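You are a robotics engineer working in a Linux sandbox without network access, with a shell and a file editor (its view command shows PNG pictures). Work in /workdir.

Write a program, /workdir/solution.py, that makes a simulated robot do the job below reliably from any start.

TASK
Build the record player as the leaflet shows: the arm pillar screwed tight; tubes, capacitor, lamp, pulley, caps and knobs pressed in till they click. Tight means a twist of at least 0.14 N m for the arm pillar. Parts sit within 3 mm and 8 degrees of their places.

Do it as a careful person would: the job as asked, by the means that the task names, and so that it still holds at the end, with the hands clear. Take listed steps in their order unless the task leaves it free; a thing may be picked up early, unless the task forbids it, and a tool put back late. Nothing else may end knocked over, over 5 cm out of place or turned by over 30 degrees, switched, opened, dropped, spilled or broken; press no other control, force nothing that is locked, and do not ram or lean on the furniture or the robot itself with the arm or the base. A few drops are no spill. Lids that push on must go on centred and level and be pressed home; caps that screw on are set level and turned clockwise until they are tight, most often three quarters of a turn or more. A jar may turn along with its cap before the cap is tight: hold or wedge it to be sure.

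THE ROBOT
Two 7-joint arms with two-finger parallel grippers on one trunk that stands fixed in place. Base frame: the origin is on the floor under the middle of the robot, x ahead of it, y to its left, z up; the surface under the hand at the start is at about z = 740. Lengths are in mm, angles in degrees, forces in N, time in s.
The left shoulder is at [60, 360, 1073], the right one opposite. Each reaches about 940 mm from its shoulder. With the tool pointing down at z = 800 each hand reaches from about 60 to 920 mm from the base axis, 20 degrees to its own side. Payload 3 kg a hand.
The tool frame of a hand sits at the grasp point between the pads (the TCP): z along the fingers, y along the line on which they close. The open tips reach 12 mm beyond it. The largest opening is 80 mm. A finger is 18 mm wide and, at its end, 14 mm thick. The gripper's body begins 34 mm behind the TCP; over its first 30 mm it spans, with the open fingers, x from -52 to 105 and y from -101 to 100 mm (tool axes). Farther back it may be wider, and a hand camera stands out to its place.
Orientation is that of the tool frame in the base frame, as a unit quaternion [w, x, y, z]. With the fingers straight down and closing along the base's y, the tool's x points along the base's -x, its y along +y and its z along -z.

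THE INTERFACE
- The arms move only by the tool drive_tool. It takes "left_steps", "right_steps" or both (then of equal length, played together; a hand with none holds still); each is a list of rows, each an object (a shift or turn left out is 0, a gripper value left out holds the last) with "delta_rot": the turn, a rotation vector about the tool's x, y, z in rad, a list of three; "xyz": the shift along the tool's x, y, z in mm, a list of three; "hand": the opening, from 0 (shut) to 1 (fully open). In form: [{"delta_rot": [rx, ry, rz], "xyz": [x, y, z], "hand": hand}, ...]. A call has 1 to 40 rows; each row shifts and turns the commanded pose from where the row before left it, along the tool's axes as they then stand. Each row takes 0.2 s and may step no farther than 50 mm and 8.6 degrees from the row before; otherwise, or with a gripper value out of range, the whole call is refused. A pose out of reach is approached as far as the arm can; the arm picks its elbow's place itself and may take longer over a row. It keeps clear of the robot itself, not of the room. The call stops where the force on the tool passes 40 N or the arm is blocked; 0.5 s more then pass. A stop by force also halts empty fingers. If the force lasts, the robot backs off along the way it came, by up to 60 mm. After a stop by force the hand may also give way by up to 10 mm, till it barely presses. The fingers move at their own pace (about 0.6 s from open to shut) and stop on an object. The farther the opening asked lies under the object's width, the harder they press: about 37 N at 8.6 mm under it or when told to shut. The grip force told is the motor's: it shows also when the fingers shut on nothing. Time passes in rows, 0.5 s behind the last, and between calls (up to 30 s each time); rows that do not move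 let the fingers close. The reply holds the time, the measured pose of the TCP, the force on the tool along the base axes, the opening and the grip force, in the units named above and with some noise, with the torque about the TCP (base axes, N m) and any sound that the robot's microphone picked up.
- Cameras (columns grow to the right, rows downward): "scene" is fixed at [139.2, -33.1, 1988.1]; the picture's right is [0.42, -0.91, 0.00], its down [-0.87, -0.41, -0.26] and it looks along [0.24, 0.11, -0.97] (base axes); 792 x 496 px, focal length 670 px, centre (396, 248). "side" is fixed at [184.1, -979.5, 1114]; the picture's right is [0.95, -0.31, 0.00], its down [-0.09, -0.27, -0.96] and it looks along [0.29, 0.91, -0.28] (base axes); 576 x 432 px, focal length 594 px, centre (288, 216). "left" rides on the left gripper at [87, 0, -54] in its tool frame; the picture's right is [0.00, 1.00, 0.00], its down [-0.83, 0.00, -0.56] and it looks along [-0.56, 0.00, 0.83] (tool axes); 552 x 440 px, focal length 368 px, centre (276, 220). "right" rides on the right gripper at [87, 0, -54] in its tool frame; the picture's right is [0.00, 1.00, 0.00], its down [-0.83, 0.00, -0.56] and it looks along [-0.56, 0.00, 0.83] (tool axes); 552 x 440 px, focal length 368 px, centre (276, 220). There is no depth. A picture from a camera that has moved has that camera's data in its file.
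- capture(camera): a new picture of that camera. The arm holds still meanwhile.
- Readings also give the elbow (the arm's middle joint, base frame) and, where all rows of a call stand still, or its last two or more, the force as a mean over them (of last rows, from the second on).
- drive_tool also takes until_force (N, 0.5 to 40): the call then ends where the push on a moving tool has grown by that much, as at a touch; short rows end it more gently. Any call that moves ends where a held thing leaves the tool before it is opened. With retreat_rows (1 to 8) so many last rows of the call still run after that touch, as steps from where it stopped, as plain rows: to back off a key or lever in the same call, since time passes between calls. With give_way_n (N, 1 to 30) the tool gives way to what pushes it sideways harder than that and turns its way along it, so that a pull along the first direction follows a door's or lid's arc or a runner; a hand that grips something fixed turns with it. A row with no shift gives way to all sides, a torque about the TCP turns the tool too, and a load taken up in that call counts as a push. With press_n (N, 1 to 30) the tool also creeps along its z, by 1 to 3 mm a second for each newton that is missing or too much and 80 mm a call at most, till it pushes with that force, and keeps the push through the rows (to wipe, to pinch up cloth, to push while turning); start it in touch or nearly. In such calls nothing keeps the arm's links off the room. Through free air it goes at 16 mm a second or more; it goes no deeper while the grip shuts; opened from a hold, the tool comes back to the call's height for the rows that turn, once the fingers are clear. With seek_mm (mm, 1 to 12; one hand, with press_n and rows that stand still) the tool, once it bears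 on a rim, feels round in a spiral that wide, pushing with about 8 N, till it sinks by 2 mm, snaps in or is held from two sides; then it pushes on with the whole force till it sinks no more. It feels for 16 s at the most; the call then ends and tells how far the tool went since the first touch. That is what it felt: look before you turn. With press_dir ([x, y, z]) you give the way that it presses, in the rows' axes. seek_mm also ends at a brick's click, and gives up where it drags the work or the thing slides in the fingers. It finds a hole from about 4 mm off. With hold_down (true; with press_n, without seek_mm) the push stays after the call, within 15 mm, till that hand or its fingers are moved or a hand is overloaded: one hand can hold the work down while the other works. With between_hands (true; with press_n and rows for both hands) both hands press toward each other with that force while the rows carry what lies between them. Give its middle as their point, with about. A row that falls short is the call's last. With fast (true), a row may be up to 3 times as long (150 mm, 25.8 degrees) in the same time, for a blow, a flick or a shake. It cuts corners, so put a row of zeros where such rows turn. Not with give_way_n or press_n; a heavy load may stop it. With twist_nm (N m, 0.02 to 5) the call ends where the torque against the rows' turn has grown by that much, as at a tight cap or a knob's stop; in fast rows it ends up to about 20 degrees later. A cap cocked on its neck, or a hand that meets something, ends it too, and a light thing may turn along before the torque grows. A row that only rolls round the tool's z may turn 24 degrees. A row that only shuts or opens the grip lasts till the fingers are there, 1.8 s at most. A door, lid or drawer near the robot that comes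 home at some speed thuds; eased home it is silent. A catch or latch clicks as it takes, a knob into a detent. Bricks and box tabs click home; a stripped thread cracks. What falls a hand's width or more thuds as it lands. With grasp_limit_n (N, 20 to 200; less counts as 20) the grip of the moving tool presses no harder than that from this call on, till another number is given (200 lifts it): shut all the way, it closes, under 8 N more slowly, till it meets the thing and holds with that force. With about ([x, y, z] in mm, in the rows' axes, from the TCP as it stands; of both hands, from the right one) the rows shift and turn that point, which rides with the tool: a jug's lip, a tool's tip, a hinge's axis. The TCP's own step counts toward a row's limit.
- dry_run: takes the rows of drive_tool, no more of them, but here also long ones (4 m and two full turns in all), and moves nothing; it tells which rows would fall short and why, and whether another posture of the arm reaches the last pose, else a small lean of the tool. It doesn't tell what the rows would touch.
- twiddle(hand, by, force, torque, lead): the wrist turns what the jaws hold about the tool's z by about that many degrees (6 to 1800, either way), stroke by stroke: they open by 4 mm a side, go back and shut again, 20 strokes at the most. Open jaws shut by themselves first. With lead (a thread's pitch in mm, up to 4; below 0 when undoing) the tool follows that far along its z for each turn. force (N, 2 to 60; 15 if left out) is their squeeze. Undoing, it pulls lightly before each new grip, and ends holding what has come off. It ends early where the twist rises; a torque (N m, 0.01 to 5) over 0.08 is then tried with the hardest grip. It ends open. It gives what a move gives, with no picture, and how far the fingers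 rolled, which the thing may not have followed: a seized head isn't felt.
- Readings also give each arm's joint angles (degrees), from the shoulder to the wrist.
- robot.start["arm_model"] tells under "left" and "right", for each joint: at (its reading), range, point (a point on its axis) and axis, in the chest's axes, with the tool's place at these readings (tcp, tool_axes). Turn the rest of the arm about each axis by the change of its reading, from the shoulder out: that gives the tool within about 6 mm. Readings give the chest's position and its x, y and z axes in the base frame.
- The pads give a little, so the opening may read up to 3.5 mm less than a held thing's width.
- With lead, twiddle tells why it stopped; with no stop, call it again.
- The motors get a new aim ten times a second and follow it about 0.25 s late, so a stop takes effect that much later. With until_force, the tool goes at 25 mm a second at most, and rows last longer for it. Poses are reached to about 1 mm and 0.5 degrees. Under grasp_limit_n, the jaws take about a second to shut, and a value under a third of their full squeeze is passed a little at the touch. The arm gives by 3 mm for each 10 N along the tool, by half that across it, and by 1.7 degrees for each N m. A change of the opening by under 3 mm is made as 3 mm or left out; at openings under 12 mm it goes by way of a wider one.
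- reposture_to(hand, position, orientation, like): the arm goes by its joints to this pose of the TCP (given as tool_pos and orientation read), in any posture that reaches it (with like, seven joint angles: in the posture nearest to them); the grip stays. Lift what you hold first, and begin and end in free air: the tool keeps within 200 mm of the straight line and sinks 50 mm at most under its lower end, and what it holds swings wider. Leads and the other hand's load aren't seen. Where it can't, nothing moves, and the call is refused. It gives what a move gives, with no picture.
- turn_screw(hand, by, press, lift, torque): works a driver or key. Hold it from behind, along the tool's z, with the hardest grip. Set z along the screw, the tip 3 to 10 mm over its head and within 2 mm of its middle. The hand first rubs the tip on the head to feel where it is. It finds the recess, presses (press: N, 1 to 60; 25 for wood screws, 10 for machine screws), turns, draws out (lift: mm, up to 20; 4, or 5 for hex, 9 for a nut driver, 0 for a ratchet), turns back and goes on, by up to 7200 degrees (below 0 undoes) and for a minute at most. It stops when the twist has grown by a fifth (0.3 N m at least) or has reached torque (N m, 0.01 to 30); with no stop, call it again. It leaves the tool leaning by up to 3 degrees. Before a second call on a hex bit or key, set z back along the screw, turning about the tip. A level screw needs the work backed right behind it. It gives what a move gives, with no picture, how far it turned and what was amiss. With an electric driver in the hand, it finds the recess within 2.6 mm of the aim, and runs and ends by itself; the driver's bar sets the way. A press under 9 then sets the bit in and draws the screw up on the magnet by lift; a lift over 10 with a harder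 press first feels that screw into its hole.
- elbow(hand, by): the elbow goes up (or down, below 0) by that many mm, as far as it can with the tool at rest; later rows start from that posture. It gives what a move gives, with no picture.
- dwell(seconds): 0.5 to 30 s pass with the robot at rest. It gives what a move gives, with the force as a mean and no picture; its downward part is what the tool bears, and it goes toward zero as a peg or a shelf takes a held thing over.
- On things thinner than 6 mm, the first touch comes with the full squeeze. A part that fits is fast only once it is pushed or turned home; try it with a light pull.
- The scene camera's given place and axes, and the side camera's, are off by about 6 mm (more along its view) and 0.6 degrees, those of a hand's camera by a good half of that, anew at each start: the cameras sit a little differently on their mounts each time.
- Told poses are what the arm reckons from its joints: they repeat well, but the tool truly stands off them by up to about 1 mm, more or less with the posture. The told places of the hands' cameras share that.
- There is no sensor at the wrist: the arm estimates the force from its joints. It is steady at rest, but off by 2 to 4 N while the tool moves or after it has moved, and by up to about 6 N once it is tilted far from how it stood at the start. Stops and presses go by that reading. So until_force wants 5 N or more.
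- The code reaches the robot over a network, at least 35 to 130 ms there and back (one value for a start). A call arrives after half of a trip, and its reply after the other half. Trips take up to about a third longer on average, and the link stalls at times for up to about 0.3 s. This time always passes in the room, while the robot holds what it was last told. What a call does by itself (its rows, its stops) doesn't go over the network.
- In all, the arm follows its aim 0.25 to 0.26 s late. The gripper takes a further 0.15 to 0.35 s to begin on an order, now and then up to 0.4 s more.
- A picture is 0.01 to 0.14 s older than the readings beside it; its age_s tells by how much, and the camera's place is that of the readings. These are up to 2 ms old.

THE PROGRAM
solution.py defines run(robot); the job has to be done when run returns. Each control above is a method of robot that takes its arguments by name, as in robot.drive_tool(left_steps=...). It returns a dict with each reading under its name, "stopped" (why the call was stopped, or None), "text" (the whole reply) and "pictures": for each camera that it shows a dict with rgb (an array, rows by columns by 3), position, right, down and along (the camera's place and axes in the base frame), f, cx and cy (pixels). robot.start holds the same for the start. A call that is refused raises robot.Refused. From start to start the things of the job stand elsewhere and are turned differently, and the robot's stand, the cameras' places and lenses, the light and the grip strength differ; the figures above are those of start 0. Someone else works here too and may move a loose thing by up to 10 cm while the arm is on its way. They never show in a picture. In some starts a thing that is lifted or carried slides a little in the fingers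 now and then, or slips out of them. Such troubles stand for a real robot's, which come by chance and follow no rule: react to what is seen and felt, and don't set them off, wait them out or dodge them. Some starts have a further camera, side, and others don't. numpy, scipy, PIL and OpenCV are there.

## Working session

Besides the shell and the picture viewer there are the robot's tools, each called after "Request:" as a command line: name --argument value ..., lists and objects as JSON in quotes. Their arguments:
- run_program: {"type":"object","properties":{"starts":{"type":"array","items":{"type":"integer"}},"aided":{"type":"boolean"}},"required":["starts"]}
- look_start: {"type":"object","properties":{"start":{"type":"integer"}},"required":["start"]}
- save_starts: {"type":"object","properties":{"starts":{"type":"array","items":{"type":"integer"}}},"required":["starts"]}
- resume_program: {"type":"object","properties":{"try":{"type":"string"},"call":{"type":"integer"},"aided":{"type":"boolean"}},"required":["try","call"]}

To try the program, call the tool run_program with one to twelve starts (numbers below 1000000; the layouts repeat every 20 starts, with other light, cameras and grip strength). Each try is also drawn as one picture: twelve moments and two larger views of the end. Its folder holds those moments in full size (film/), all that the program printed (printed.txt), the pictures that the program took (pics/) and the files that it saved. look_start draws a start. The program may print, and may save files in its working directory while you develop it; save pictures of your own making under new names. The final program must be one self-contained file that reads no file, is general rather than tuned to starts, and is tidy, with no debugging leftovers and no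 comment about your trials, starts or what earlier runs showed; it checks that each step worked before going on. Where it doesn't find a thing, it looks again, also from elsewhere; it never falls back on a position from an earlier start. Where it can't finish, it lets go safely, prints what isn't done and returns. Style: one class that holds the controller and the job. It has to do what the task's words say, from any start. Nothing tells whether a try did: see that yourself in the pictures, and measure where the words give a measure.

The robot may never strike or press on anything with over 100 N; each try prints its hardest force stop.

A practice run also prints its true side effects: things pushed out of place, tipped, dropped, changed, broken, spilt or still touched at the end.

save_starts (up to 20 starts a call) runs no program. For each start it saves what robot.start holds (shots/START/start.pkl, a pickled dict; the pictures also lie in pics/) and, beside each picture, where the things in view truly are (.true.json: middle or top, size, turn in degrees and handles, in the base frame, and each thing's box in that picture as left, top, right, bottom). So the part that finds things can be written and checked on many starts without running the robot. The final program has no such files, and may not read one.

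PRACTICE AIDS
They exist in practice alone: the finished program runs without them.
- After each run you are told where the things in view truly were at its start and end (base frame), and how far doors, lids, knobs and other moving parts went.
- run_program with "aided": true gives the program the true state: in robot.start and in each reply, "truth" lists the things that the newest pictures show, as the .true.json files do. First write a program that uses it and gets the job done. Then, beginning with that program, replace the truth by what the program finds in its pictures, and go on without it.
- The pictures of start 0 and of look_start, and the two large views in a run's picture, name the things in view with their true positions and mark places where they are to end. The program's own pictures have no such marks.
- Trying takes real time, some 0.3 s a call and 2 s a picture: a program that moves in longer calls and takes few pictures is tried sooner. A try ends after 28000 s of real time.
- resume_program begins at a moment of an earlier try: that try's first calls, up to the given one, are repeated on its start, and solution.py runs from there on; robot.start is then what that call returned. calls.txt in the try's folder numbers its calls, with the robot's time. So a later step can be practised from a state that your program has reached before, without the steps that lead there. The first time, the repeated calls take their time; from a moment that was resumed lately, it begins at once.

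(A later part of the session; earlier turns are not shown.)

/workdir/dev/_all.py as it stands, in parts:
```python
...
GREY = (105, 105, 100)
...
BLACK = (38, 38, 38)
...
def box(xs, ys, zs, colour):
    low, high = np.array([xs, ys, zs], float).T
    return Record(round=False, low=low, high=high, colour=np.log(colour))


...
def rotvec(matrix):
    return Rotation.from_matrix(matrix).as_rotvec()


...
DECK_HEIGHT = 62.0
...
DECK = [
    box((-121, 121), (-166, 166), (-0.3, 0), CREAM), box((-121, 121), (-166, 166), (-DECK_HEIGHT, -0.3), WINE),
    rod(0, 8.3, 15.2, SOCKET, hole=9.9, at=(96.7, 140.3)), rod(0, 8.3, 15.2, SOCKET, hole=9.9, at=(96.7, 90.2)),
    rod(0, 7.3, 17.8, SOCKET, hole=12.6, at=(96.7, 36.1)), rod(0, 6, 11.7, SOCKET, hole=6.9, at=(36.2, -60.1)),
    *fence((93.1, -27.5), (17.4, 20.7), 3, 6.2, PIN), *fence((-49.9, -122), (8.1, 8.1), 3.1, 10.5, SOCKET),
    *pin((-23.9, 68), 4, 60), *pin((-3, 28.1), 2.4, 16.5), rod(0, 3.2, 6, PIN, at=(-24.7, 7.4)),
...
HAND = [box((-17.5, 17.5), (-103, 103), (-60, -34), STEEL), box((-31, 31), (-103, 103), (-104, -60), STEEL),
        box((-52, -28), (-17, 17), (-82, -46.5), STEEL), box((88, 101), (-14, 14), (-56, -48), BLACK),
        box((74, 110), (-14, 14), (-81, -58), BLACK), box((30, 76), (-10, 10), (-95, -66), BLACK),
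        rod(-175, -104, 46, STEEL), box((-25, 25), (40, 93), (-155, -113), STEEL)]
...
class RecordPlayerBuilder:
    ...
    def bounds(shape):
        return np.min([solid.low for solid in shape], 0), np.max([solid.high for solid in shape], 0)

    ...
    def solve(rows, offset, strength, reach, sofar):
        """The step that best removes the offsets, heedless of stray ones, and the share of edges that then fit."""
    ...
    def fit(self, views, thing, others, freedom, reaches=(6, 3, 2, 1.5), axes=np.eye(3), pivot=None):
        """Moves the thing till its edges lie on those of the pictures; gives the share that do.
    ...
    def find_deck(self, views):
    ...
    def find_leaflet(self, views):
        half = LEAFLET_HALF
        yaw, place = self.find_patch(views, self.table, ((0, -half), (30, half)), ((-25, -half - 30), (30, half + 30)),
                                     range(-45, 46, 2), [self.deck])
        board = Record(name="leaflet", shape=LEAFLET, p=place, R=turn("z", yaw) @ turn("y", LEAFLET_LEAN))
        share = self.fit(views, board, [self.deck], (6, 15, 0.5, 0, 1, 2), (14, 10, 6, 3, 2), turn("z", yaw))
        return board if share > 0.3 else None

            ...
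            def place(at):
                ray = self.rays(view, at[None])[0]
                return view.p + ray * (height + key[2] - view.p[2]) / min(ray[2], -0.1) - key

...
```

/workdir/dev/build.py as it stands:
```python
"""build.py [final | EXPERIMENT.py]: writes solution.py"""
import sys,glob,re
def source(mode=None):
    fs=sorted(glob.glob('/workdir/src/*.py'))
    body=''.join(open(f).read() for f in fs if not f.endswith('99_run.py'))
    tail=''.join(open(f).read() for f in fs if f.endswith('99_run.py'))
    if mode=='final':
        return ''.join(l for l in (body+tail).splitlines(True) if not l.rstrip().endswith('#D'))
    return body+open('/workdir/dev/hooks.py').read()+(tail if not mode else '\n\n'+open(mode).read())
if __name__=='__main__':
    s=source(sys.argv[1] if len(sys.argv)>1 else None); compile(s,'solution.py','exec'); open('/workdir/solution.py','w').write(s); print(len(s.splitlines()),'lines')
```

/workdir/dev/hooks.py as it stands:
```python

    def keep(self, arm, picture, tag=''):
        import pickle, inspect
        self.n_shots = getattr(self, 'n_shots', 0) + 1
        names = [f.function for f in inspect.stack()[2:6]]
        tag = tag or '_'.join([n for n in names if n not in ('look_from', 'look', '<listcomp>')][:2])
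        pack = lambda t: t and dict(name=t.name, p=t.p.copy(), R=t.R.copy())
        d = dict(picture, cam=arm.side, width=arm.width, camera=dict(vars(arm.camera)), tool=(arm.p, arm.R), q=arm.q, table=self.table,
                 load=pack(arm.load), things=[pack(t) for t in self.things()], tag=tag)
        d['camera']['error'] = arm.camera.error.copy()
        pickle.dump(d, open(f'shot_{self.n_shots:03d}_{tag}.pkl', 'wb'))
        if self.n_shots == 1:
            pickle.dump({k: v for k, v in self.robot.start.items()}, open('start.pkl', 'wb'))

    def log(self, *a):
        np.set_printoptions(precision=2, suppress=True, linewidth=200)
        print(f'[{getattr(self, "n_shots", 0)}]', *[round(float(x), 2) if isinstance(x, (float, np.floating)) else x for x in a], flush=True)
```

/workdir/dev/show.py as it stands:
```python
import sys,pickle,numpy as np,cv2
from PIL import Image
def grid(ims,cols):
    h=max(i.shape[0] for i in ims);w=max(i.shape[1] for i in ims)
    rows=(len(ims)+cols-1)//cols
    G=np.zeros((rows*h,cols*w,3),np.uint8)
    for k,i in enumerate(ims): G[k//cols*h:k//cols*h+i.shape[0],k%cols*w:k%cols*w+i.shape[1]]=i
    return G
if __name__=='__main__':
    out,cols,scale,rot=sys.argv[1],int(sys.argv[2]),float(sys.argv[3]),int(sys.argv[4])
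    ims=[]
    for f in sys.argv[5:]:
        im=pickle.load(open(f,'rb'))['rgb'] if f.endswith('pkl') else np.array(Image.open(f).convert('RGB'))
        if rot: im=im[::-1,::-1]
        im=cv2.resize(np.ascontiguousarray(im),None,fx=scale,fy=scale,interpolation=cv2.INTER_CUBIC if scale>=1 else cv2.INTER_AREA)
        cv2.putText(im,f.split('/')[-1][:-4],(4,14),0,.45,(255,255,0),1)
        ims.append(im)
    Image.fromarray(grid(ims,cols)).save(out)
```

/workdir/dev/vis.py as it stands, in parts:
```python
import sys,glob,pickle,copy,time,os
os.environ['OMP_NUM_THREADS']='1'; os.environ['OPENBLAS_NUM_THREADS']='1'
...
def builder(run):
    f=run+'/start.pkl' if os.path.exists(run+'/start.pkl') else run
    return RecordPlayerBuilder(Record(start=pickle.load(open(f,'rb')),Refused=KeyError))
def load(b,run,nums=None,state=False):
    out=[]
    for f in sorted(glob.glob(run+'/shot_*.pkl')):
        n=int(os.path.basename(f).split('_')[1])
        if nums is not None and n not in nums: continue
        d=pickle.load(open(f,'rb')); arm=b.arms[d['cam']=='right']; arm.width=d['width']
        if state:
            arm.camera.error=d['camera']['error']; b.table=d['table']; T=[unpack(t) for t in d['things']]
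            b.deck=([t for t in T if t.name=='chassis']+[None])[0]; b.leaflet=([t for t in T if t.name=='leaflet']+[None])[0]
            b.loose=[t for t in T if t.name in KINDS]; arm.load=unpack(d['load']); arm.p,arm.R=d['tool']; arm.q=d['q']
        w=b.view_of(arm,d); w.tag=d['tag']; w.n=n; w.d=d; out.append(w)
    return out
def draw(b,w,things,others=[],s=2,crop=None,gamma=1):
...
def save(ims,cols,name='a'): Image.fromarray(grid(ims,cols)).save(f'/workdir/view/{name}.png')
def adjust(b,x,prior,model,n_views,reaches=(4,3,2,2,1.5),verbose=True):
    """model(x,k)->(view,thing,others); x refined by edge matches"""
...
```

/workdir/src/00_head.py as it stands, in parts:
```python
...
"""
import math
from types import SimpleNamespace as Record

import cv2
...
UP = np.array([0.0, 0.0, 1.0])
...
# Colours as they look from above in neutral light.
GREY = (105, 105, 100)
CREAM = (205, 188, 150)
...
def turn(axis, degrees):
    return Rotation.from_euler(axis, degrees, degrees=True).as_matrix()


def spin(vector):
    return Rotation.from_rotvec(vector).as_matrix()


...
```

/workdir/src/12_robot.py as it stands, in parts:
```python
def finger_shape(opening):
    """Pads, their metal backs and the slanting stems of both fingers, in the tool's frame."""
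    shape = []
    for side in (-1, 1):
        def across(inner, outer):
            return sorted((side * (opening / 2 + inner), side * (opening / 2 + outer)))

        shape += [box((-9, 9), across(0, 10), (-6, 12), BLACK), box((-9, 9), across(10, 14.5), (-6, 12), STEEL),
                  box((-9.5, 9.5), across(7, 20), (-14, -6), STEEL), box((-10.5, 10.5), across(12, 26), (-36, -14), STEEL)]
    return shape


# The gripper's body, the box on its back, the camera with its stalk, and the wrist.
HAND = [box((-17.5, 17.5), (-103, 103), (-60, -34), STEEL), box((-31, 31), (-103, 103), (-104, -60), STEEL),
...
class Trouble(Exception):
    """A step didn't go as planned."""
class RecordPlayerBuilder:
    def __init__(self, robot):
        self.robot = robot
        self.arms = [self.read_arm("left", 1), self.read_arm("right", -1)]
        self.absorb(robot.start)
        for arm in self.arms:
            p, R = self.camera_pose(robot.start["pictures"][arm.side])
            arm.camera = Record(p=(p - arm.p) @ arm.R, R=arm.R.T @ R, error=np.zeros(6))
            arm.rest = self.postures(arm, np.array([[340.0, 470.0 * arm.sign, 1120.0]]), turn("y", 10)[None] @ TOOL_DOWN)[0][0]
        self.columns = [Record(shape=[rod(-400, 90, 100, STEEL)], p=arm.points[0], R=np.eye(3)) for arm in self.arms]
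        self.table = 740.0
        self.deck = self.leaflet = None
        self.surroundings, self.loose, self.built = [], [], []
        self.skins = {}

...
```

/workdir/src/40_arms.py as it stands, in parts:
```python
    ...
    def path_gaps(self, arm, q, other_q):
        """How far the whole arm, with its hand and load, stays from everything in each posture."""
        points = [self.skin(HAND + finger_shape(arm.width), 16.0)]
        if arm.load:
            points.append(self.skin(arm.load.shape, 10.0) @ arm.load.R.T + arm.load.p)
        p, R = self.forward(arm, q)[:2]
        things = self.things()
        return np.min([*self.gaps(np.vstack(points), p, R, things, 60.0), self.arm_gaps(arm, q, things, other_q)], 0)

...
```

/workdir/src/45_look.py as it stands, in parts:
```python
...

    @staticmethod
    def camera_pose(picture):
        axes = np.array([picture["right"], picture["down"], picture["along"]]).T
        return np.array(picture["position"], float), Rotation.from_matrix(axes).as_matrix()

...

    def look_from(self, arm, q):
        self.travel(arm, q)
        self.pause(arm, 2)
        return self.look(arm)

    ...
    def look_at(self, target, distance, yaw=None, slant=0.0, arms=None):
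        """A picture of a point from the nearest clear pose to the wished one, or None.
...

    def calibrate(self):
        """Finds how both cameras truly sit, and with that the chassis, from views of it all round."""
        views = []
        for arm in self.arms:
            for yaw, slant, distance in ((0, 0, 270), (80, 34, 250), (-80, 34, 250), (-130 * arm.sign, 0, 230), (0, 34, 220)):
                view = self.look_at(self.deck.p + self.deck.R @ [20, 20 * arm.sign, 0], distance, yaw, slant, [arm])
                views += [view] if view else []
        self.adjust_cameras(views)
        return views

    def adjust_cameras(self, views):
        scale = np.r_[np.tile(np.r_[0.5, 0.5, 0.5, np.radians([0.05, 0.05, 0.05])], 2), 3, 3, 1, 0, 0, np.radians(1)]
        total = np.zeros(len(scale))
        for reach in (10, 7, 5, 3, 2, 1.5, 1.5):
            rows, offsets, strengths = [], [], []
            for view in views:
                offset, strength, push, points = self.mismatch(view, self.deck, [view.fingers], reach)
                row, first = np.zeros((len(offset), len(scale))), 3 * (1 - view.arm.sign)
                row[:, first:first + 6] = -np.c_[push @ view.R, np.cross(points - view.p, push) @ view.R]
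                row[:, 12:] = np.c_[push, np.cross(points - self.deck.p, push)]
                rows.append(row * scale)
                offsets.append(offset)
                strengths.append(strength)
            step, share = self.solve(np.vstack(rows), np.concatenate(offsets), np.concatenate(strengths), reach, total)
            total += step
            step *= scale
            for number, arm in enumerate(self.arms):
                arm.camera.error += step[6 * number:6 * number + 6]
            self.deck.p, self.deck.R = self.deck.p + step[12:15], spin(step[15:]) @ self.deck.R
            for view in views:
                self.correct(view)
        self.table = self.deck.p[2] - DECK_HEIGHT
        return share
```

```bash
cd /workdir && python3 - <<'EOF'
s=open('src/45_look.py').read()
a=s.index('    @staticmethod\n    def camera_pose'); b=s.index('    def look_from')
s=s[:a]+'''    def read_camera(self, arm):
        """Where the hand's camera is said to sit in the tool's frame."""
        picture = self.robot.start["pictures"][arm.side]
        axes = Rotation.from_matrix(np.array([picture["right"], picture["down"], picture["along"]]).T).as_matrix()
        return Record(p=(picture["position"] - arm.p) @ arm.R, R=arm.R.T @ axes)

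    def look(self, arm):
        """Takes a picture with the arm's camera."""
        picture = self.robot.capture(camera=arm.side)["pictures"][arm.side]
        self.keep(arm, picture)  #D
        return self.view_of(arm, picture)

    def view_of(self, arm, picture):
        rgb = picture["rgb"].astype(np.float32)
        view = Record(arm=arm, rgb=rgb, log=np.log(rgb + 8), smooth=cv2.GaussianBlur(rgb, (0, 0), 1.5) + 8,
                      f=picture["f"], centre=np.array([picture["cx"], picture["cy"]]) - 0.5,
                      fingers=Record(shape=finger_shape(arm.width), p=arm.p, R=arm.R))
        self.mount(view)
        return view

    @staticmethod
    def mount(view):
        """Puts a view's camera on the hand, as well as its place there is known."""
        tool, camera = view.fingers, view.arm.camera
        view.p, view.R = tool.p + tool.R @ camera.p, tool.R @ camera.R

'''+s[b:]
open('src/45_look.py','w').write(s)
s=open('src/12_robot.py').read()
s=s.replace('''            p, R = self.camera_pose(robot.start["pictures"][arm.side])
            arm.camera = Record(p=(p - arm.p) @ arm.R, R=arm.R.T @ R, error=np.zeros(6))
''','''            arm.camera = self.read_camera(arm)
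''')
open('src/12_robot.py','w').write(s)
s=open('dev/hooks.py').read()
s=s.replace("        d['camera']['error'] = arm.camera.error.copy()\n","")
open('dev/hooks.py','w').write(s)
s=open('dev/vis.py').read()
s=s.replace("arm.width=d['width']\n","arm.width=d['width']; arm.p,arm.R=d['tool']; arm.q=d['q']\n").replace("arm.camera.error=d['camera']['error'];","arm.camera=Record(**d['camera']);").replace("; arm.p,arm.R=d['tool']; arm.q=d['q']\n        w=","\n        w=")
open('dev/vis.py','w').write(s)
EOF
cat > dev/t2.py <<'EOF'
from vis import *
out=pickle.load(open('/tmp/pnp.pkl','rb'))
V=[];mounts={}
for s in range(11):
  r=f'runs/008_start{s}'; b=builder(r)
  for i,h in enumerate(('left','right')):
    O=[o for o in out if o['s']==s and o['h']==h]
    m=Rotation.from_matrix([o['tool'][1].T@o['R'] for o in O]).mean().as_matrix()
    P=[o['true']-o['tool'][0]-o['tool'][1]@m@((o['true']-o['p'])@o['R']) for o in O]
    A=np.vstack([np.c_[o['tool'][1],np.eye(3)] for o in O]); x=np.linalg.solve(A.T@A+np.diag([0,0,0,1,1,1.]),A.T@np.concatenate(P))
    mounts[s,h]=Record(p=x[:3],R=m); b.arms[i].camera=mounts[s,h]
    V+=load(b,r,range(19+3*i,22+3*i))
pickle.dump(mounts,open('/tmp/mounts.pkl','wb'))
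print(np.mean([m.p for m in mounts.values()],0),np.std([m.p for m in mounts.values()],0))
def shape(w,x):
    x0,x1,z0,z1,t0,t1,t2,dy=x
    return [q for s in(-1,1) for q in(box((x0,x1),sorted((dy+s*(w/2+t0),dy+s*(w/2+t1))),(z0,z1),BLACK),box((x0+.2,x1-.2),sorted((dy+s*(w/2+t1),dy+s*(w/2+t2))),(z0-.2,z1),(230,230,230)),box((x0,x1-1),sorted((dy+s*(w/2+t1),dy+s*(w/2+t2+3))),(z0-3,z0-.2),(230,230,230)))]
def model(x,k):
    w=copy.copy(V[k]); return w,Record(shape=shape(w.d['width'],x),p=w.fingers.p,R=w.fingers.R),[]
x=np.array([-9,8.5,-7.5,8.5,0,10.5,14.5,0])
for reach in((8,6,4),(3,2,1.5)):
    x,sd=adjust(b,x,[1]*8,model,len(V),reach); print(x,sd)
D=[]
for k in range(0,len(V),3):
    w,t,_=model(x,k); w.fingers=Record(shape=[box((0,1),(0,1),(0,1),BLACK)],p=np.zeros(3),R=np.eye(3)); p0=t.p; R0=t.R
    sh=b.fit([w],t,[],(2,2,2,0,0,.5),(5,3,2,1.5),axes=t.R); D.append(np.r_[(t.p-p0)@R0,np.degrees(rotvec(R0.T@t.R))[2],sh])
print(np.mean(D,0),np.std(D,0))
w,t,_=model(x,0); w.fingers=Record(shape=[box((0,1),(0,1),(0,1),BLACK)],p=np.zeros(3),R=np.eye(3)); b.fit([w],t,[],(2,2,2,0,0,.5),(5,3,2,1.5),axes=t.R)
Image.fromarray(draw(b,w,[t],s=2.5,gamma=.5)[770:]).save('view/a.png')
EOF
python3 dev/t2.py
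```

```text
[ 85.32  -0.69 -53.39] [2.6  1.83 3.  ]
n 35648 rms 0.5946248548270472 inl 0.3755329892280072
[-6.8   8.81 -6.8   9.43 -0.45  9.5  14.53 -0.03] [0.03 0.02 0.02 0.02 0.01 0.01 0.01 0.  ]
n 36124 rms 0.29626300472606615 inl 0.3960801683091573
[-7.2   8.99 -6.62  9.25 -0.38  9.42 14.42 -0.03] [0.04 0.03 0.02 0.03 0.01 0.01 0.02 0.  ]
[ 0.05 -0.01  0.04 -0.    0.51] [0.13 0.09 0.24 0.09 0.05]
```

View /workdir/view/a.png

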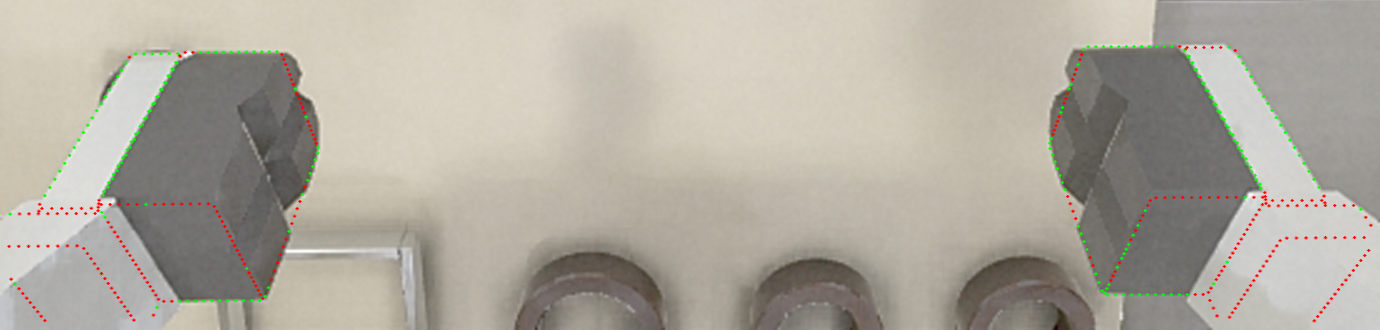

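```bash
cd /workdir && python3 - <<'EOF'
s=open('src/12_robot.py').read()
a=s.index('def finger_shape'); b=s.index('# The gripper')
s=s[:a]+'''def mirrored(opening, pieces):
    """Boxes on both fingers; their y counts outward from the pad's face."""
    return [box(xs, sorted(side * (opening / 2 + y) for y in ys), zs, colour) for xs, ys, zs, colour in pieces for side in (-1, 1)]


# A finger as the hand's camera sees it (pad, plate and slanting stem), and the room that it takes.
STEM = [((-9, 9), (9.4, 18), (-11, -6.8), WHITE), ((-9.5, 9.5), (10, 22), (-17, -11), WHITE),
        ((-10.5, 10.5), (12, 26), (-36, -17), WHITE)]
FINGER_SEEN = [((-7.2, 9), (-0.4, 9.4), (-6.6, 9.25), BLACK), ((-7, 8.8), (9.4, 14.4), (-6.8, 9.25), WHITE)] + STEM
FINGERTIP = [((-9, 9), (0, 14.5), (-6.8, 12), BLACK)]

'''+s[b:]
open('src/12_robot.py','w').write(s)
s=open('src/00_head.py').read()
s=s.replace('GREY = (105','WHITE = (225, 225, 225)\nGREY = (105')
open('src/00_head.py','w').write(s)
s=open('src/40_arms.py').read()
s=s.replace('HAND + finger_shape(arm.width)','HAND + mirrored(arm.width, FINGERTIP + STEM)')
open('src/40_arms.py','w').write(s)
s=open('src/45_look.py').read()
s=s.replace('finger_shape(arm.width)','mirrored(arm.width, FINGER_SEEN)')
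a=s.index('    def calibrate')
s=s[:a]+'''    def calibrate(self):
        """Finds how both cameras truly sit, and with that the chassis, from views of it all round."""
        places = []
        for arm in self.arms:
            views = [self.look_at(self.deck.p + self.deck.R @ [20, 20 * arm.sign, 0], distance, yaw, slant, [arm])
                     for yaw, slant, distance in ((0, 0, 270), (80, 34, 250), (-80, 34, 250), (-130 * arm.sign, 0, 230), (0, 34, 220))]
            places += self.adjust_camera(arm, [view for view in views if view])
        self.deck.p = np.mean([deck.p for deck in places], 0)
        self.deck.R = Rotation.from_matrix([deck.R for deck in places]).mean().as_matrix()
        self.deck.R = turn("z", np.degrees(rotvec(self.deck.R)[2]))
        self.table = self.deck.p[2] - DECK_HEIGHT

    def adjust_camera(self, arm, views):
        """Turns the camera till the chassis is level and alike in all views, and shifts it till the fingers fit."""
        decks = [copy(self.deck) for _ in views]
        shares = [[self.fit([view], deck, [], (4, 4, 4, 1, 1, 1), reaches) for reaches in ((16, 12, 8, 6), (4, 3, 2, 1.5))][-1]
                  for view, deck in zip(views, decks)]
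        sights = [(view, (deck.p - view.p) @ view.R, view.R.T @ deck.R) for view, deck, share in zip(views, decks, shares) if share > 0.6]
        if len(sights) < 3:
            raise Trouble("the chassis doesn't show well enough to set the camera by")
        told = arm.camera

        def misfit(x):
            arm.camera = Record(p=told.p + x[:3], R=told.R @ spin(np.radians(x[3:6])))
            errors = [x[:3] / 3, x[3:6] / 0.5]
            for view, p, R in sights:
                self.mount(view)
                errors += [(view.p + view.R @ p - self.deck.p - x[6:9]) / 0.5,
                           (np.degrees(rotvec(view.R @ R @ self.deck.R.T)) - x[9] * UP) / 0.1]
            return np.concatenate(errors)

        misfit(least_squares(misfit, np.zeros(10), loss="soft_l1").x)
        shifts = []
        for view, _, _ in sights:
            pads = Record(shape=view.fingers.shape[:6], p=view.fingers.p, R=view.fingers.R)
            unhidden = copy(view)
            unhidden.fingers = Record(shape=view.fingers.shape[6:], p=pads.p, R=pads.R)
            if self.fit([unhidden], pads, [], (1, 1, 1, 0, 0, 0), (8, 5, 3, 2, 1.5), pads.R) > 0.3:
                shifts.append((pads.p - view.fingers.p) @ pads.R)
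        self.log('fingers', np.round(shifts, 2).tolist(), np.array(shares))  #D
        if shifts:
            arm.camera.p = arm.camera.p - np.median(shifts, 0)
        for view in views:
            self.mount(view)
        return [Record(p=view.p + view.R @ p, R=view.R @ R) for view, p, R in sights]
'''
open('src/45_look.py','w').write(s)
s=open('src/00_head.py').read()
s=s.replace('import math\n','import math\nfrom copy import copy\n')
open('src/00_head.py','w').write(s)
s=open('dev/vis.py').read()
s=s.replace('import sys,glob,pickle,copy,time,os','import sys,glob,pickle,time,os')
s+='''
def prepared(r):
    """builder with deck, calibration and leaflet from an e5-type run; cached"""
    b=builder(r); W=load(b,r,range(1,9)); c=r+'/cal.pkl'
    if not os.path.exists(c):
        b.deck=b.find_deck(W); C=iter(load(b,r,range(9,19))); b.look_at=lambda *a,**k: next(C); b.log=lambda *a: None
        b.calibrate()
        for w in W: b.mount(w)
        b.leaflet=b.find_leaflet(W)
        pickle.dump((b.deck,b.leaflet,[a.camera for a in b.arms],b.table),open(c,'wb'))
    b.deck,b.leaflet,cams,b.table=pickle.load(open(c,'rb')); b.deck.shape=DECK
    for a,k in zip(b.arms,cams): a.camera=k
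    for w in W: b.mount(w)
    return b,W
'''
open('dev/vis.py','w').write(s)
EOF
cat > dev/t.py <<'EOF'
from vis import *
M=pickle.load(open('/tmp/mounts.pkl','rb'))
for s in sys.argv[1:]:
    s=int(s); b,W=prepared(f'runs/008_start{s}')
    print(s,b.deck.p,np.degrees(rotvec(b.deck.R))[2].round(2),*[np.r_[a.camera.p-M[s,a.side].p,np.degrees(rotvec(a.camera.R.T@M[s,a.side].R))] for a in b.arms],b.leaflet is not None)
EOF
rm -f runs/*/cal.pkl; (python3 dev/t.py 0 1 2 3 4 5 & sleep 2; python3 dev/t.py 6 7 8 9 10; wait)
```

```text
6 [524.88  50.48 802.07] 0.02 [-0.17 -0.03  0.09  0.01  0.    0.05] [ 0.11  0.14 -0.25  0.    0.01 -0.  ] True
7 [474.74   0.14 801.96] 0.11 [-0.11 -0.11 -0.14 -0.01 -0.03  0.08] [ 0.08 -0.21 -0.06  0.02 -0.05  0.12] True
8 [574.92   0.05 801.87] 0.08 [ 0.19 -0.09 -0.08  0.02 -0.03  0.04] [ 0.11 -0.07  0.09 -0.   -0.02  0.1 ] True
9 [674.52 -50.08 801.66] 0.07 [-0.06 -0.19  0.15  0.01 -0.02  0.02] [-0.11 -0.11  0.28  0.   -0.04  0.09] True
10 [674.41 -50.27 802.52] -0.12 [ 0.08  0.59 -0.98 -0.    0.13 -0.31] [-0.17 -0.15 -0.18  0.   -0.04  0.09] True
0 [475.19 100.2  802.23] 0.13 [-0.04  0.01  0.06  0.   -0.06  0.16] [ 0.09 -0.17 -0.33 -0.   -0.02  0.08] True
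1 [574.85 -50.39 803.39] 0.11 [-0.04 -0.08 -0.88 -0.01 -0.04  0.1 ] [-0.14 -0.2  -1.87 -0.01 -0.01  0.11] True
2 [574.89  99.81 801.84] 0.08 [-0.17  0.05  0.21  0.   -0.01  0.03] [-0.24 -0.26  0.04  0.   -0.06  0.11] True
3 [474.73 -50.05 801.85] -0.0 [-0.02  0.02 -0.21 -0.01 -0.    0.03] [-0.1   0.1   0.41 -0.    0.01 -0.04] True
4 [624.73  50.06 801.88] 0.01 [-0.1   0.17 -0.13  0.01  0.02 -0.06] [-0.11 -0.08  0.11  0.01 -0.03  0.07] True
5 [574.8   99.91 802.7 ] 0.24 [ 0.09  0.08  0.02  0.05  0.01 -0.13] [-0.49 -1.21 -1.38 -0.05 -0.18  0.55] True
```

```bash
cd /workdir && cat > dev/t.py <<'EOF'
from vis import *
for s in sys.argv[1:]:
    r=f'runs/008_start{s}'; b=builder(r); W=load(b,r,range(1,9)); b.deck=b.find_deck(W); print(s,b.deck.p)
    C=load(b,r,range(9,19))
    for i,a in enumerate(b.arms):
        P=b.adjust_camera(a,C[5*i:5*i+5]); print(np.array([np.r_[d.p,np.degrees(rotvec(d.R))] for d in P]))
EOF
python3 dev/t.py 1 5 | cut -c1-250
```

```text
1 [573.49 -48.64 798.58]
[0] fingers [[0.34, -0.23, -0.97], [0.37, -0.21, -1.03], [0.36, -0.26, -0.75], [0.36, -0.19, 0.3], [0.35, -0.2, 0.28]] [0.96 0.95 0.95 0.9  0.91]
[[574.72 -50.86 803.52  -0.1    0.09   0.07]
 [574.21 -50.59 802.78  -0.18   0.07   0.12]
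 [575.   -51.08 803.2   -0.07  -0.12   0.07]
 [574.44 -50.63 803.1   -0.03  -0.03   0.19]
 [574.93 -50.19 803.25  -0.05  -0.13   0.14]]
[0] fingers [[-0.0, 0.13, 2.24], [-0.07, 0.16, 2.17], [-0.01, 0.11, 2.23], [-0.01, 0.14, 2.21], [-0.0, 0.11, 2.22]] [0.92 0.92 0.91 0.89 0.87]
[[576.15 -50.35 803.37   0.02  -0.07   0.03]
 [575.   -50.26 803.83  -0.06  -0.21   0.14]
 [574.75 -50.71 803.83  -0.    -0.12   0.14]
 [574.65 -49.13 803.45  -0.16  -0.22   0.14]
 [574.62 -50.1  803.57   0.02  -0.11   0.11]]
5 [570.78 101.67 800.82]
[0] fingers [[-0.06, 0.04, 1.18], [-0.02, 0.04, 1.14], [-0.08, 0.08, 1.27], [-0.12, 0.02, 1.16], [-0.08, 0.05, 1.19]] [0.92 0.94 0.88 0.89 0.84]
[[575.36 100.09 801.91  -0.03  -0.05  -0.11]
 [574.66 100.54 801.86   0.12  -0.    -0.1 ]
 [574.32 100.15 803.33   0.37   0.07  -0.02]
 [574.85  99.85 801.91   0.01  -0.09  -0.1 ]
 [574.73 100.15 802.11  -0.01  -0.    -0.16]]
[0] fingers [[0.77, 0.3, 0.07], [0.78, 0.3, -0.33], [0.83, 0.26, -0.81], [0.79, 0.33, -0.23], [0.77, 0.32, 0.09]] [0.92 0.94 0.87 0.89 0.83]
[[575.35  99.82 803.11   0.07  -0.03   0.58]
 [574.76  99.87 803.2   -0.02  -0.18   0.59]
 [574.26  98.67 803.87   0.35  -0.19   0.7 ]
 [574.71 100.62 802.88   0.03  -0.14   0.49]
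 [574.97  99.36 802.84   0.01  -0.08   0.56]]
```

```bash
cd /workdir && python3 - <<'EOF'
s=open('src/45_look.py').read()
a=s.index('    def adjust_camera')
s=s[:a]+'''    def adjust_camera(self, arm, views):
        """Sets the camera so that the chassis is level and alike in all views and the pads are in their place."""
        sights = []
        for view in views:
            deck = copy(self.deck)
            self.fit([view], deck, [], (4, 4, 4, 1, 1, 1), (16, 12, 8, 6))
            if self.fit([view], deck, [], (4, 4, 4, 1, 1, 1), (4, 3, 2, 1.5)) > 0.6:
                sights.append((view, (deck.p - view.p) @ view.R, view.R.T @ deck.R))
        if len(sights) < 3:
            raise Trouble("the chassis doesn't show well enough to set the camera by")
        told = arm.camera

        def misfit(x, pads):
            arm.camera = camera = Record(p=told.p + x[:3], R=told.R @ spin(np.radians(x[3:6])))
            errors = [x[:3] / 3, x[3:6] / 0.5]
            if pads:
                errors += [(camera.p + camera.R @ pads.p) / 0.15, [np.degrees(rotvec(camera.R @ pads.R)[2]) / 0.07]]
            for view, p, R in sights:
                self.mount(view)
                errors += [(view.p + view.R @ p - self.deck.p - x[6:9]) / 0.5,
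                           (np.degrees(rotvec(view.R @ R @ self.deck.R.T)) - x[9] * UP) / 0.1]
            return np.concatenate(errors)

        pads = None
        for _ in range(2):
            misfit(least_squares(misfit, np.zeros(10), loss="soft_l1", args=[pads]).x, pads)
            pads = pads or self.find_pads([view for view, _, _ in sights])
        return [Record(p=view.p + view.R @ p, R=view.R @ R) for view, p, R in sights]

    def find_pads(self, views):
        """The tool's pose in the camera's frame, by the outer edges of the pads, which all the views share."""
        view, tool = copy(views[0]), views[0].fingers
        view.rgb = np.mean([view.rgb for view in views], 0)
        view.smooth = np.mean([view.smooth for view in views], 0)
        view.fingers = Record(shape=HAND[:1], p=tool.p, R=tool.R)
        pads = Record(shape=[box(*np.transpose(self.bounds(tool.shape[:2])), BLACK)], p=tool.p, R=tool.R)
        self.fit([view], pads, [], (1, 1, 1, 0, 0, 0.3), (8, 6, 4, 3, 2, 1.5), tool.R)
        self.log('pads', (pads.p - tool.p) @ tool.R, np.degrees(rotvec(tool.R.T @ pads.R))[2])  #D
        return Record(p=(pads.p - view.p) @ view.R, R=view.R.T @ pads.R)
'''
open('src/45_look.py','w').write(s)
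EOF
cat > dev/t.py <<'EOF'
from vis import *
M=pickle.load(open('/tmp/mounts.pkl','rb'))
V=[]
for s in range(11):
    r=f'runs/008_start{s}'; b=builder(r)
    for a in b.arms: a.camera=M[s,a.side]
    C=load(b,r,range(9,19))
    for i in (0,1):
        v=copy(C[5*i]); v.rgb=np.mean([w.rgb for w in C[5*i:5*i+5]],0); v.smooth=np.mean([w.smooth for w in C[5*i:5*i+5]],0); v.tool=v.fingers; v.fingers=Record(shape=HAND[:1],p=v.tool.p,R=v.tool.R); V.append(v)
def model(x,k):
    w=V[k]; h=w.d['width']/2+x[4]; return w,Record(shape=[box(x[:2],(-h,h),x[2:4],BLACK)],p=w.tool.p,R=w.tool.R),[]
x,sd=adjust(b,[-7.2,9,-6.6,9.25,9.4],[.3,.3,.3,.3,.3],model,len(V),(3,2,1.5,1.5)); print(x,sd)
D=[]
for k,w in enumerate(V):
  for d in ([0,0,0],[1,-1,1.5],[-1,1,-1.5]):
    _,t,_=model(x,k); t.p=t.p+t.R@d; b.fit([w],t,[],(1,1,1,0,0,.3),(8,6,4,3,2,1.5),t.R); D.append(np.r_[(t.p-w.tool.p)@t.R,np.degrees(rotvec(w.tool.R.T@t.R))[2]])
D=np.array(D); print(D.mean(0),D.std(0),np.abs(D).max(0))
EOF
python3 dev/t.py
```

```text
n 7966 rms 0.28774614322502357 inl 0.3140848606577956
[-7.31  8.99 -6.52  9.16  9.39] [0.17 0.14 0.09 0.12 0.09]
[-0.18  0.09  0.29  0.04] [0.51 0.25 1.35 0.13] [1.9  0.97 3.33 0.49]
```

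```bash
cd /workdir && cat >> dev/t.py <<'EOF'
print(D[::3,2]); 
ks=np.argsort(-np.abs(D[::3,2]))[:2]
Image.fromarray(np.vstack([draw(b,V[k],[model(x,k)[1]],s=2.5,gamma=.5)[770:] for k in ks])).save('view/a.png')
EOF
python3 dev/t.py
```

```text
n 7966 rms 0.28774614322502357 inl 0.3140848606577956
[-7.31  8.99 -6.52  9.16  9.39] [0.17 0.14 0.09 0.12 0.09]
[-0.18  0.09  0.29  0.04] [0.51 0.25 1.35 0.13] [1.9  0.97 3.33 0.49]
[-0.08  0.27  0.35  0.7  -0.27  0.49  0.18  0.35  0.18 -0.15 -0.03  0.4   1.32  1.7   0.08  0.02  0.07 -0.16 -0.2  -0.26  0.49  0.09]
```

```bash
cd /workdir && cat >> dev/t.py <<'EOF'
print(D[:9])
ims=[]
for k in np.argsort(-np.abs(D[:,2]))[:2]:
    w=V[k//3]; _,t,_=model(x,k//3); t.p=t.p+t.R@D[k,:3]; t.R=t.R@turn('z',D[k,3]); ims.append(draw(b,w,[t],s=2.5,gamma=.5)[770:]); print(D[k])
Image.fromarray(np.vstack(ims)).save('view/a.png')
EOF
python3 dev/t.py | tail -11
```

```text
[[ 0.07 -0.23 -0.08  0.18]
 [-1.67 -0.22  1.4   0.1 ]
 [-0.98  0.47  0.78  0.18]
 [-0.11  0.06  0.27 -0.01]
 [-0.09  0.03  2.06 -0.05]
 [-0.1   0.13 -2.22  0.18]
 [ 0.02 -0.08  0.35  0.13]
 [ 0.02 -0.01  1.8   0.25]
 [ 0.02 -0.05 -1.14  0.21]]
[ 0.08  0.28 -3.33  0.46]
[-0.08  0.12 -3.3   0.23]
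```

View /workdir/view/a.png

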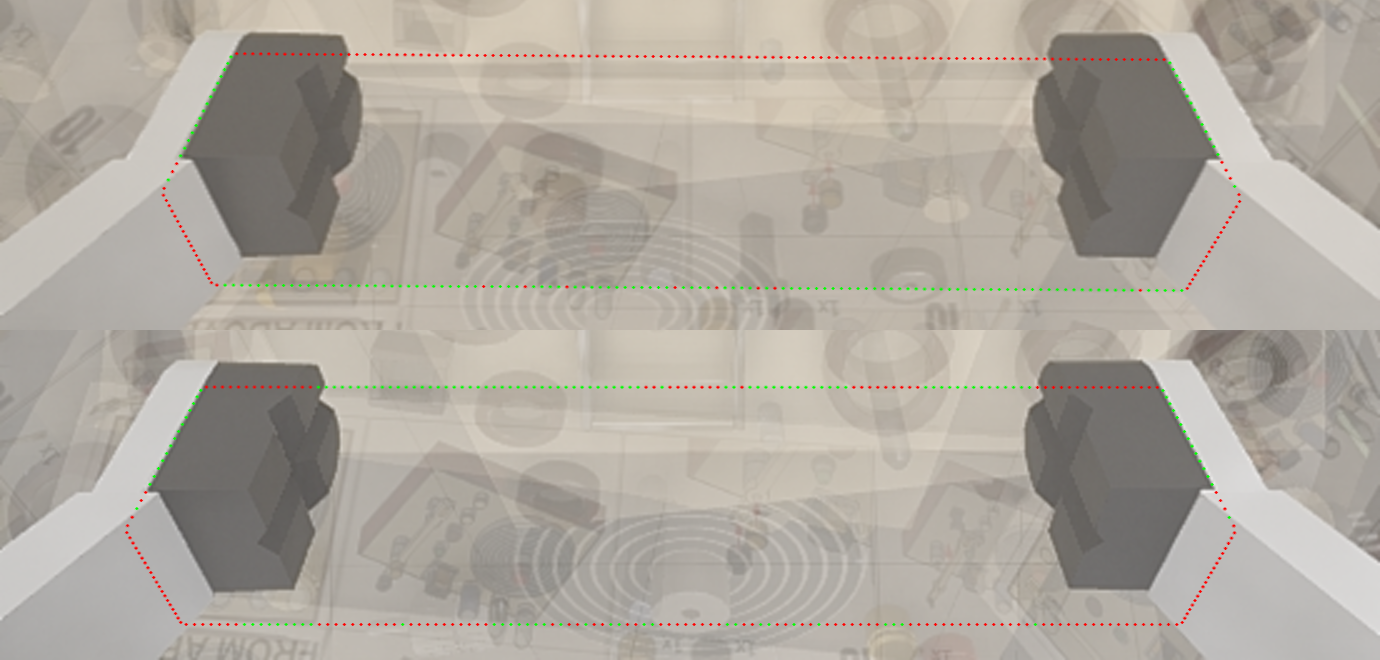

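```bash
cd /workdir && python3 - <<'EOF'
s=open('src/45_look.py').read()
s=s.replace('''        view.fingers = Record(shape=HAND[:1], p=tool.p, R=tool.R)
        pads = Record(shape=[box(*np.transpose(self.bounds(tool.shape[:2])), BLACK)], p=tool.p, R=tool.R)
        self.fit([view], pads, [], (1, 1, 1, 0, 0, 0.3), (8, 6, 4, 3, 2, 1.5), tool.R)
''','''        low, high = self.bounds(tool.shape[:2])
        view.fingers = Record(shape=[box((-15, 15), (low[1] + 12, high[1] - 12), (-15, 18), GREY)], p=tool.p, R=tool.R)
        pads = Record(shape=[box(*zip(low, high), BLACK)], p=tool.p, R=tool.R)
        self.fit([view], pads, [], (1, 1, 1, 0, 0, 0.3), (14, 12, 9, 6, 4, 3, 2, 1.5), tool.R)
''')
open('src/45_look.py','w').write(s)
s=open('dev/t.py').read()
s=s[:s.index('print(D[::3,2])')].replace("HAND[:1]","[box((-15,15),(-37.4,37.4),(-15,18),GREY)]").replace("(8,6,4,3,2,1.5)","(14,12,9,6,4,3,2,1.5)")
open('dev/t.py','w').write(s)
EOF
python3 dev/t.py
```

```text
n 7966 rms 0.28774614322502357 inl 0.3140848606577956
[-7.31  8.99 -6.52  9.16  9.39] [0.17 0.14 0.09 0.12 0.09]
[0.04 0.   1.55 0.05] [0.14 0.11 0.32 0.11] [0.45 0.33 2.05 0.24]
```

```bash
cd /workdir && sed -i 's/p=w.tool.p,R=w.tool.R),\[\]/p=w.tool.p,R=w.tool.R),[w.fingers]/; s/box((-15,15),(-37.4,37.4),(-15,18),GREY)/box((-8,10),(-41.4,41.4),(-7.5,10),GREY)/' dev/t.py && cat >> dev/t.py <<'EOF'
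Image.fromarray(np.vstack([draw(b,V[k],[model(x,k)[1]],s=2.5,gamma=.5)[770:] for k in (12,)])).save('view/a.png')
EOF
python3 dev/t.py
```

```text
n 2608 rms 0.2676281389689928 inl 0.5141871165644172
[-7.55  9.17 -6.45  9.02  9.27] [0.19 0.15 0.09 0.12 0.1 ]
[-0.01  0.    1.21  0.04] [0.33 0.11 0.8  0.1 ] [1.7  0.32 3.35 0.24]
```

```bash
cd /workdir && cat >> dev/t.py <<'EOF'
w=V[4]; _,t,_=model(x,4); ims=[]
for reach in (14,12,9,6,4,3,2,1.5):
    b.fit([w],t,[],(1,1,1,0,0,.3),(reach,),t.R); print(reach,(t.p-w.tool.p)@t.R)
_,t,_=model(x,4); b.fit([w],t,[],(1,1,1,0,0,.3),(14,12,9,6,4,3,2,1.5),t.R); print((t.p-w.tool.p)@t.R)
Image.fromarray(draw(b,w,[t],s=2.5,gamma=.5)[770:]).save('view/a.png')
EOF
python3 dev/t.py | tail -9
```

```text
14 [-0.47 -0.12  0.89]
12 [-0.45 -0.12  0.94]
9 [-0.42 -0.13  1.  ]
6 [-0.1  -0.16  1.17]
4 [ 0.16 -0.16  1.21]
3 [ 0.18 -0.17  1.25]
2 [ 0.19 -0.18  1.25]
1.5 [ 0.19 -0.18  1.25]
[ 0.18 -0.17  1.25]
```

View /workdir/view/a.png

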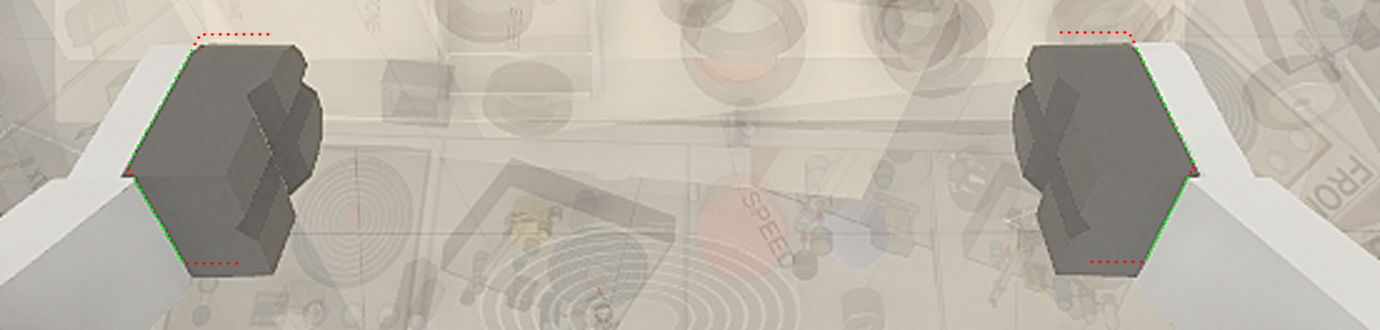

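```bash
cd /workdir && sed -i 's/STEM = \[((-9, 9), (9.4, 18)/STEM = [((-9, 9), (8.2, 18)/' src/12_robot.py && python3 - <<'EOF'
s=open('dev/t.py').read()
s=s[:s.index('Image.fromarray')].replace("(-7.5,10),GREY)]","(-7.5,10),GREY)]+v.tool.shape[4:]")
open('dev/t.py','w').write(s)
EOF
python3 dev/t.py
```

```text
n 1748 rms 0.2707432217073563 inl 0.7517162471395881
[-7.48  9.13 -6.49  9.05  9.29] [0.2  0.15 0.1  0.13 0.1 ]
[-0.35  0.03  0.4   0.03] [0.52 0.47 0.82 0.09] [1.32 1.03 3.27 0.42]
```

```bash
cd /workdir && cat >> dev/t.py <<'EOF'
print(D[:,:3].reshape(-1,9)[:8])
EOF
python3 dev/t.py | tail -8
```

```text
[[ 0.06 -0.23 -0.06  0.06 -0.33  1.17  0.06 -0.22 -0.07]
 [-0.1   0.05  0.29 -0.09  0.03  1.91 -1.18  0.84  1.04]
 [ 0.02 -0.08  0.38 -0.03 -0.34  1.34  0.02 -0.08  0.38]
 [ 0.07  0.08 -0.16 -1.02 -0.61  0.74 -1.06  0.9   0.6 ]
 [ 0.18 -0.11 -0.24 -0.92 -0.94  0.48  0.18 -0.1  -0.25]
 [ 0.26  0.02 -0.13 -0.78 -0.66  0.71 -0.77  0.67  0.66]
 [-0.   -0.07  0.19 -0.01 -0.14  1.49 -1.    0.66  0.97]
 [ 0.02 -0.01 -0.41  0.02 -0.02 -0.38  0.02 -0.01 -0.43]]
```

```bash
cd /workdir && python3 - <<'EOF'
s=open('src/45_look.py').read()
a=s.index('        view.fingers = Record(shape=[box((-15'); b=s.index("        self.log('pads'")
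s=s[:a]+'''        pads = Record(shape=[box(*zip(low, high), BLACK)], p=tool.p, R=tool.R)
        gap = box(*zip(low + [-1, 8, -1], high + [1, -8, 1]), GREY)
        for reach in (14, 12, 9, 6, 4, 3, 2, 1.5):
            view.fingers = Record(shape=[gap] + tool.shape[4:], p=pads.p, R=pads.R)
            self.fit([view], pads, [], (1, 1, 1, 0, 0, 0.3), (reach,), tool.R)
'''+s[b:]
open('src/45_look.py','w').write(s)
s=open('src/12_robot.py').read()
s=s.replace("((-7.2, 9), (-0.4, 9.4), (-6.6, 9.25), BLACK), ((-7, 8.8), (9.4, 14.4), (-6.8, 9.25), WHITE)","((-7.5, 9.1), (-0.4, 9.3), (-6.5, 9.05), BLACK), ((-7, 9), (9.3, 14.4), (-6.8, 9.05), WHITE)")
open('src/12_robot.py','w').write(s)
EOF
cat > dev/t.py <<'EOF'
from vis import *
M=pickle.load(open('/tmp/mounts.pkl','rb'))
for s in sys.argv[1:]:
    s=int(s); b,W=prepared(f'runs/008_start{s}')
    print(s,b.deck.p,np.degrees(rotvec(b.deck.R))[2].round(2),*[np.r_[a.camera.p-M[s,a.side].p,np.degrees(rotvec(a.camera.R.T@M[s,a.side].R))] for a in b.arms],b.leaflet is not None)
EOF
rm -f runs/*/cal.pkl; (python3 dev/t.py 0 1 2 3 4 5 & sleep 2; python3 dev/t.py 6 7 8 9 10; wait)
```

```text
6 [524.86  50.51 802.08] -0.03 [-0.12  0.12  0.06 -0.01  0.02 -0.02] [ 0.14  0.19 -0.24  0.01  0.03 -0.04] True
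7 [474.74   0.18 801.95] 0.0 [-0.13 -0.   -0.16 -0.02 -0.01  0.02] [ 0.07  0.01 -0.02  0.02 -0.01 -0.04] True
8 [574.95   0.06 801.85] 0.04 [ 0.16 -0.11 -0.07  0.02 -0.03  0.05] [0.1  0.05 0.12 0.01 0.01 0.02] True
9 [674.51 -50.07 801.66] 0.03 [-0.09 -0.09  0.17 -0.   -0.   -0.02] [-0.08 -0.05  0.23 -0.   -0.03  0.06] True
10 [674.46 -50.29 802.31] 0.03 [ 0.07 -0.07 -0.57 -0.01 -0.01  0.02] [-0.06 -0.04 -0.15 -0.01 -0.02  0.04] True
0 [475.2  100.2  802.23] 0.07 [-0.06  0.    0.03 -0.   -0.04  0.16] [ 0.08  0.03 -0.32 -0.01  0.02 -0.03] True
1 [574.8  -50.44 802.26] 0.04 [-0.04 -0.12 -0.47 -0.02 -0.04  0.14] [-0.1   0.09  0.12 -0.02  0.04 -0.08] True
2 [574.9   99.83 801.78] -0.01 [-0.17  0.04  0.23 -0.01 -0.01  0.04] [-0.24  0.1   0.1  -0.01  0.03 -0.07] True
3 [474.7  -50.07 801.87] 0.03 [-0.01  0.08 -0.24 -0.01  0.01  0.01] [-0.05 -0.07  0.4  -0.   -0.02  0.05] True
4 [624.71  50.05 801.92] 0.0 [-0.09  0.18 -0.18 -0.01  0.03 -0.05] [-0.08 -0.07  0.06 -0.   -0.02  0.05] True
5 [574.84  99.99 802.25] 0.04 [ 0.08 -0.32  0.08  0.03 -0.07  0.13] [-0.47 -0.18 -0.56 -0.08 -0.02 -0.13] True
```

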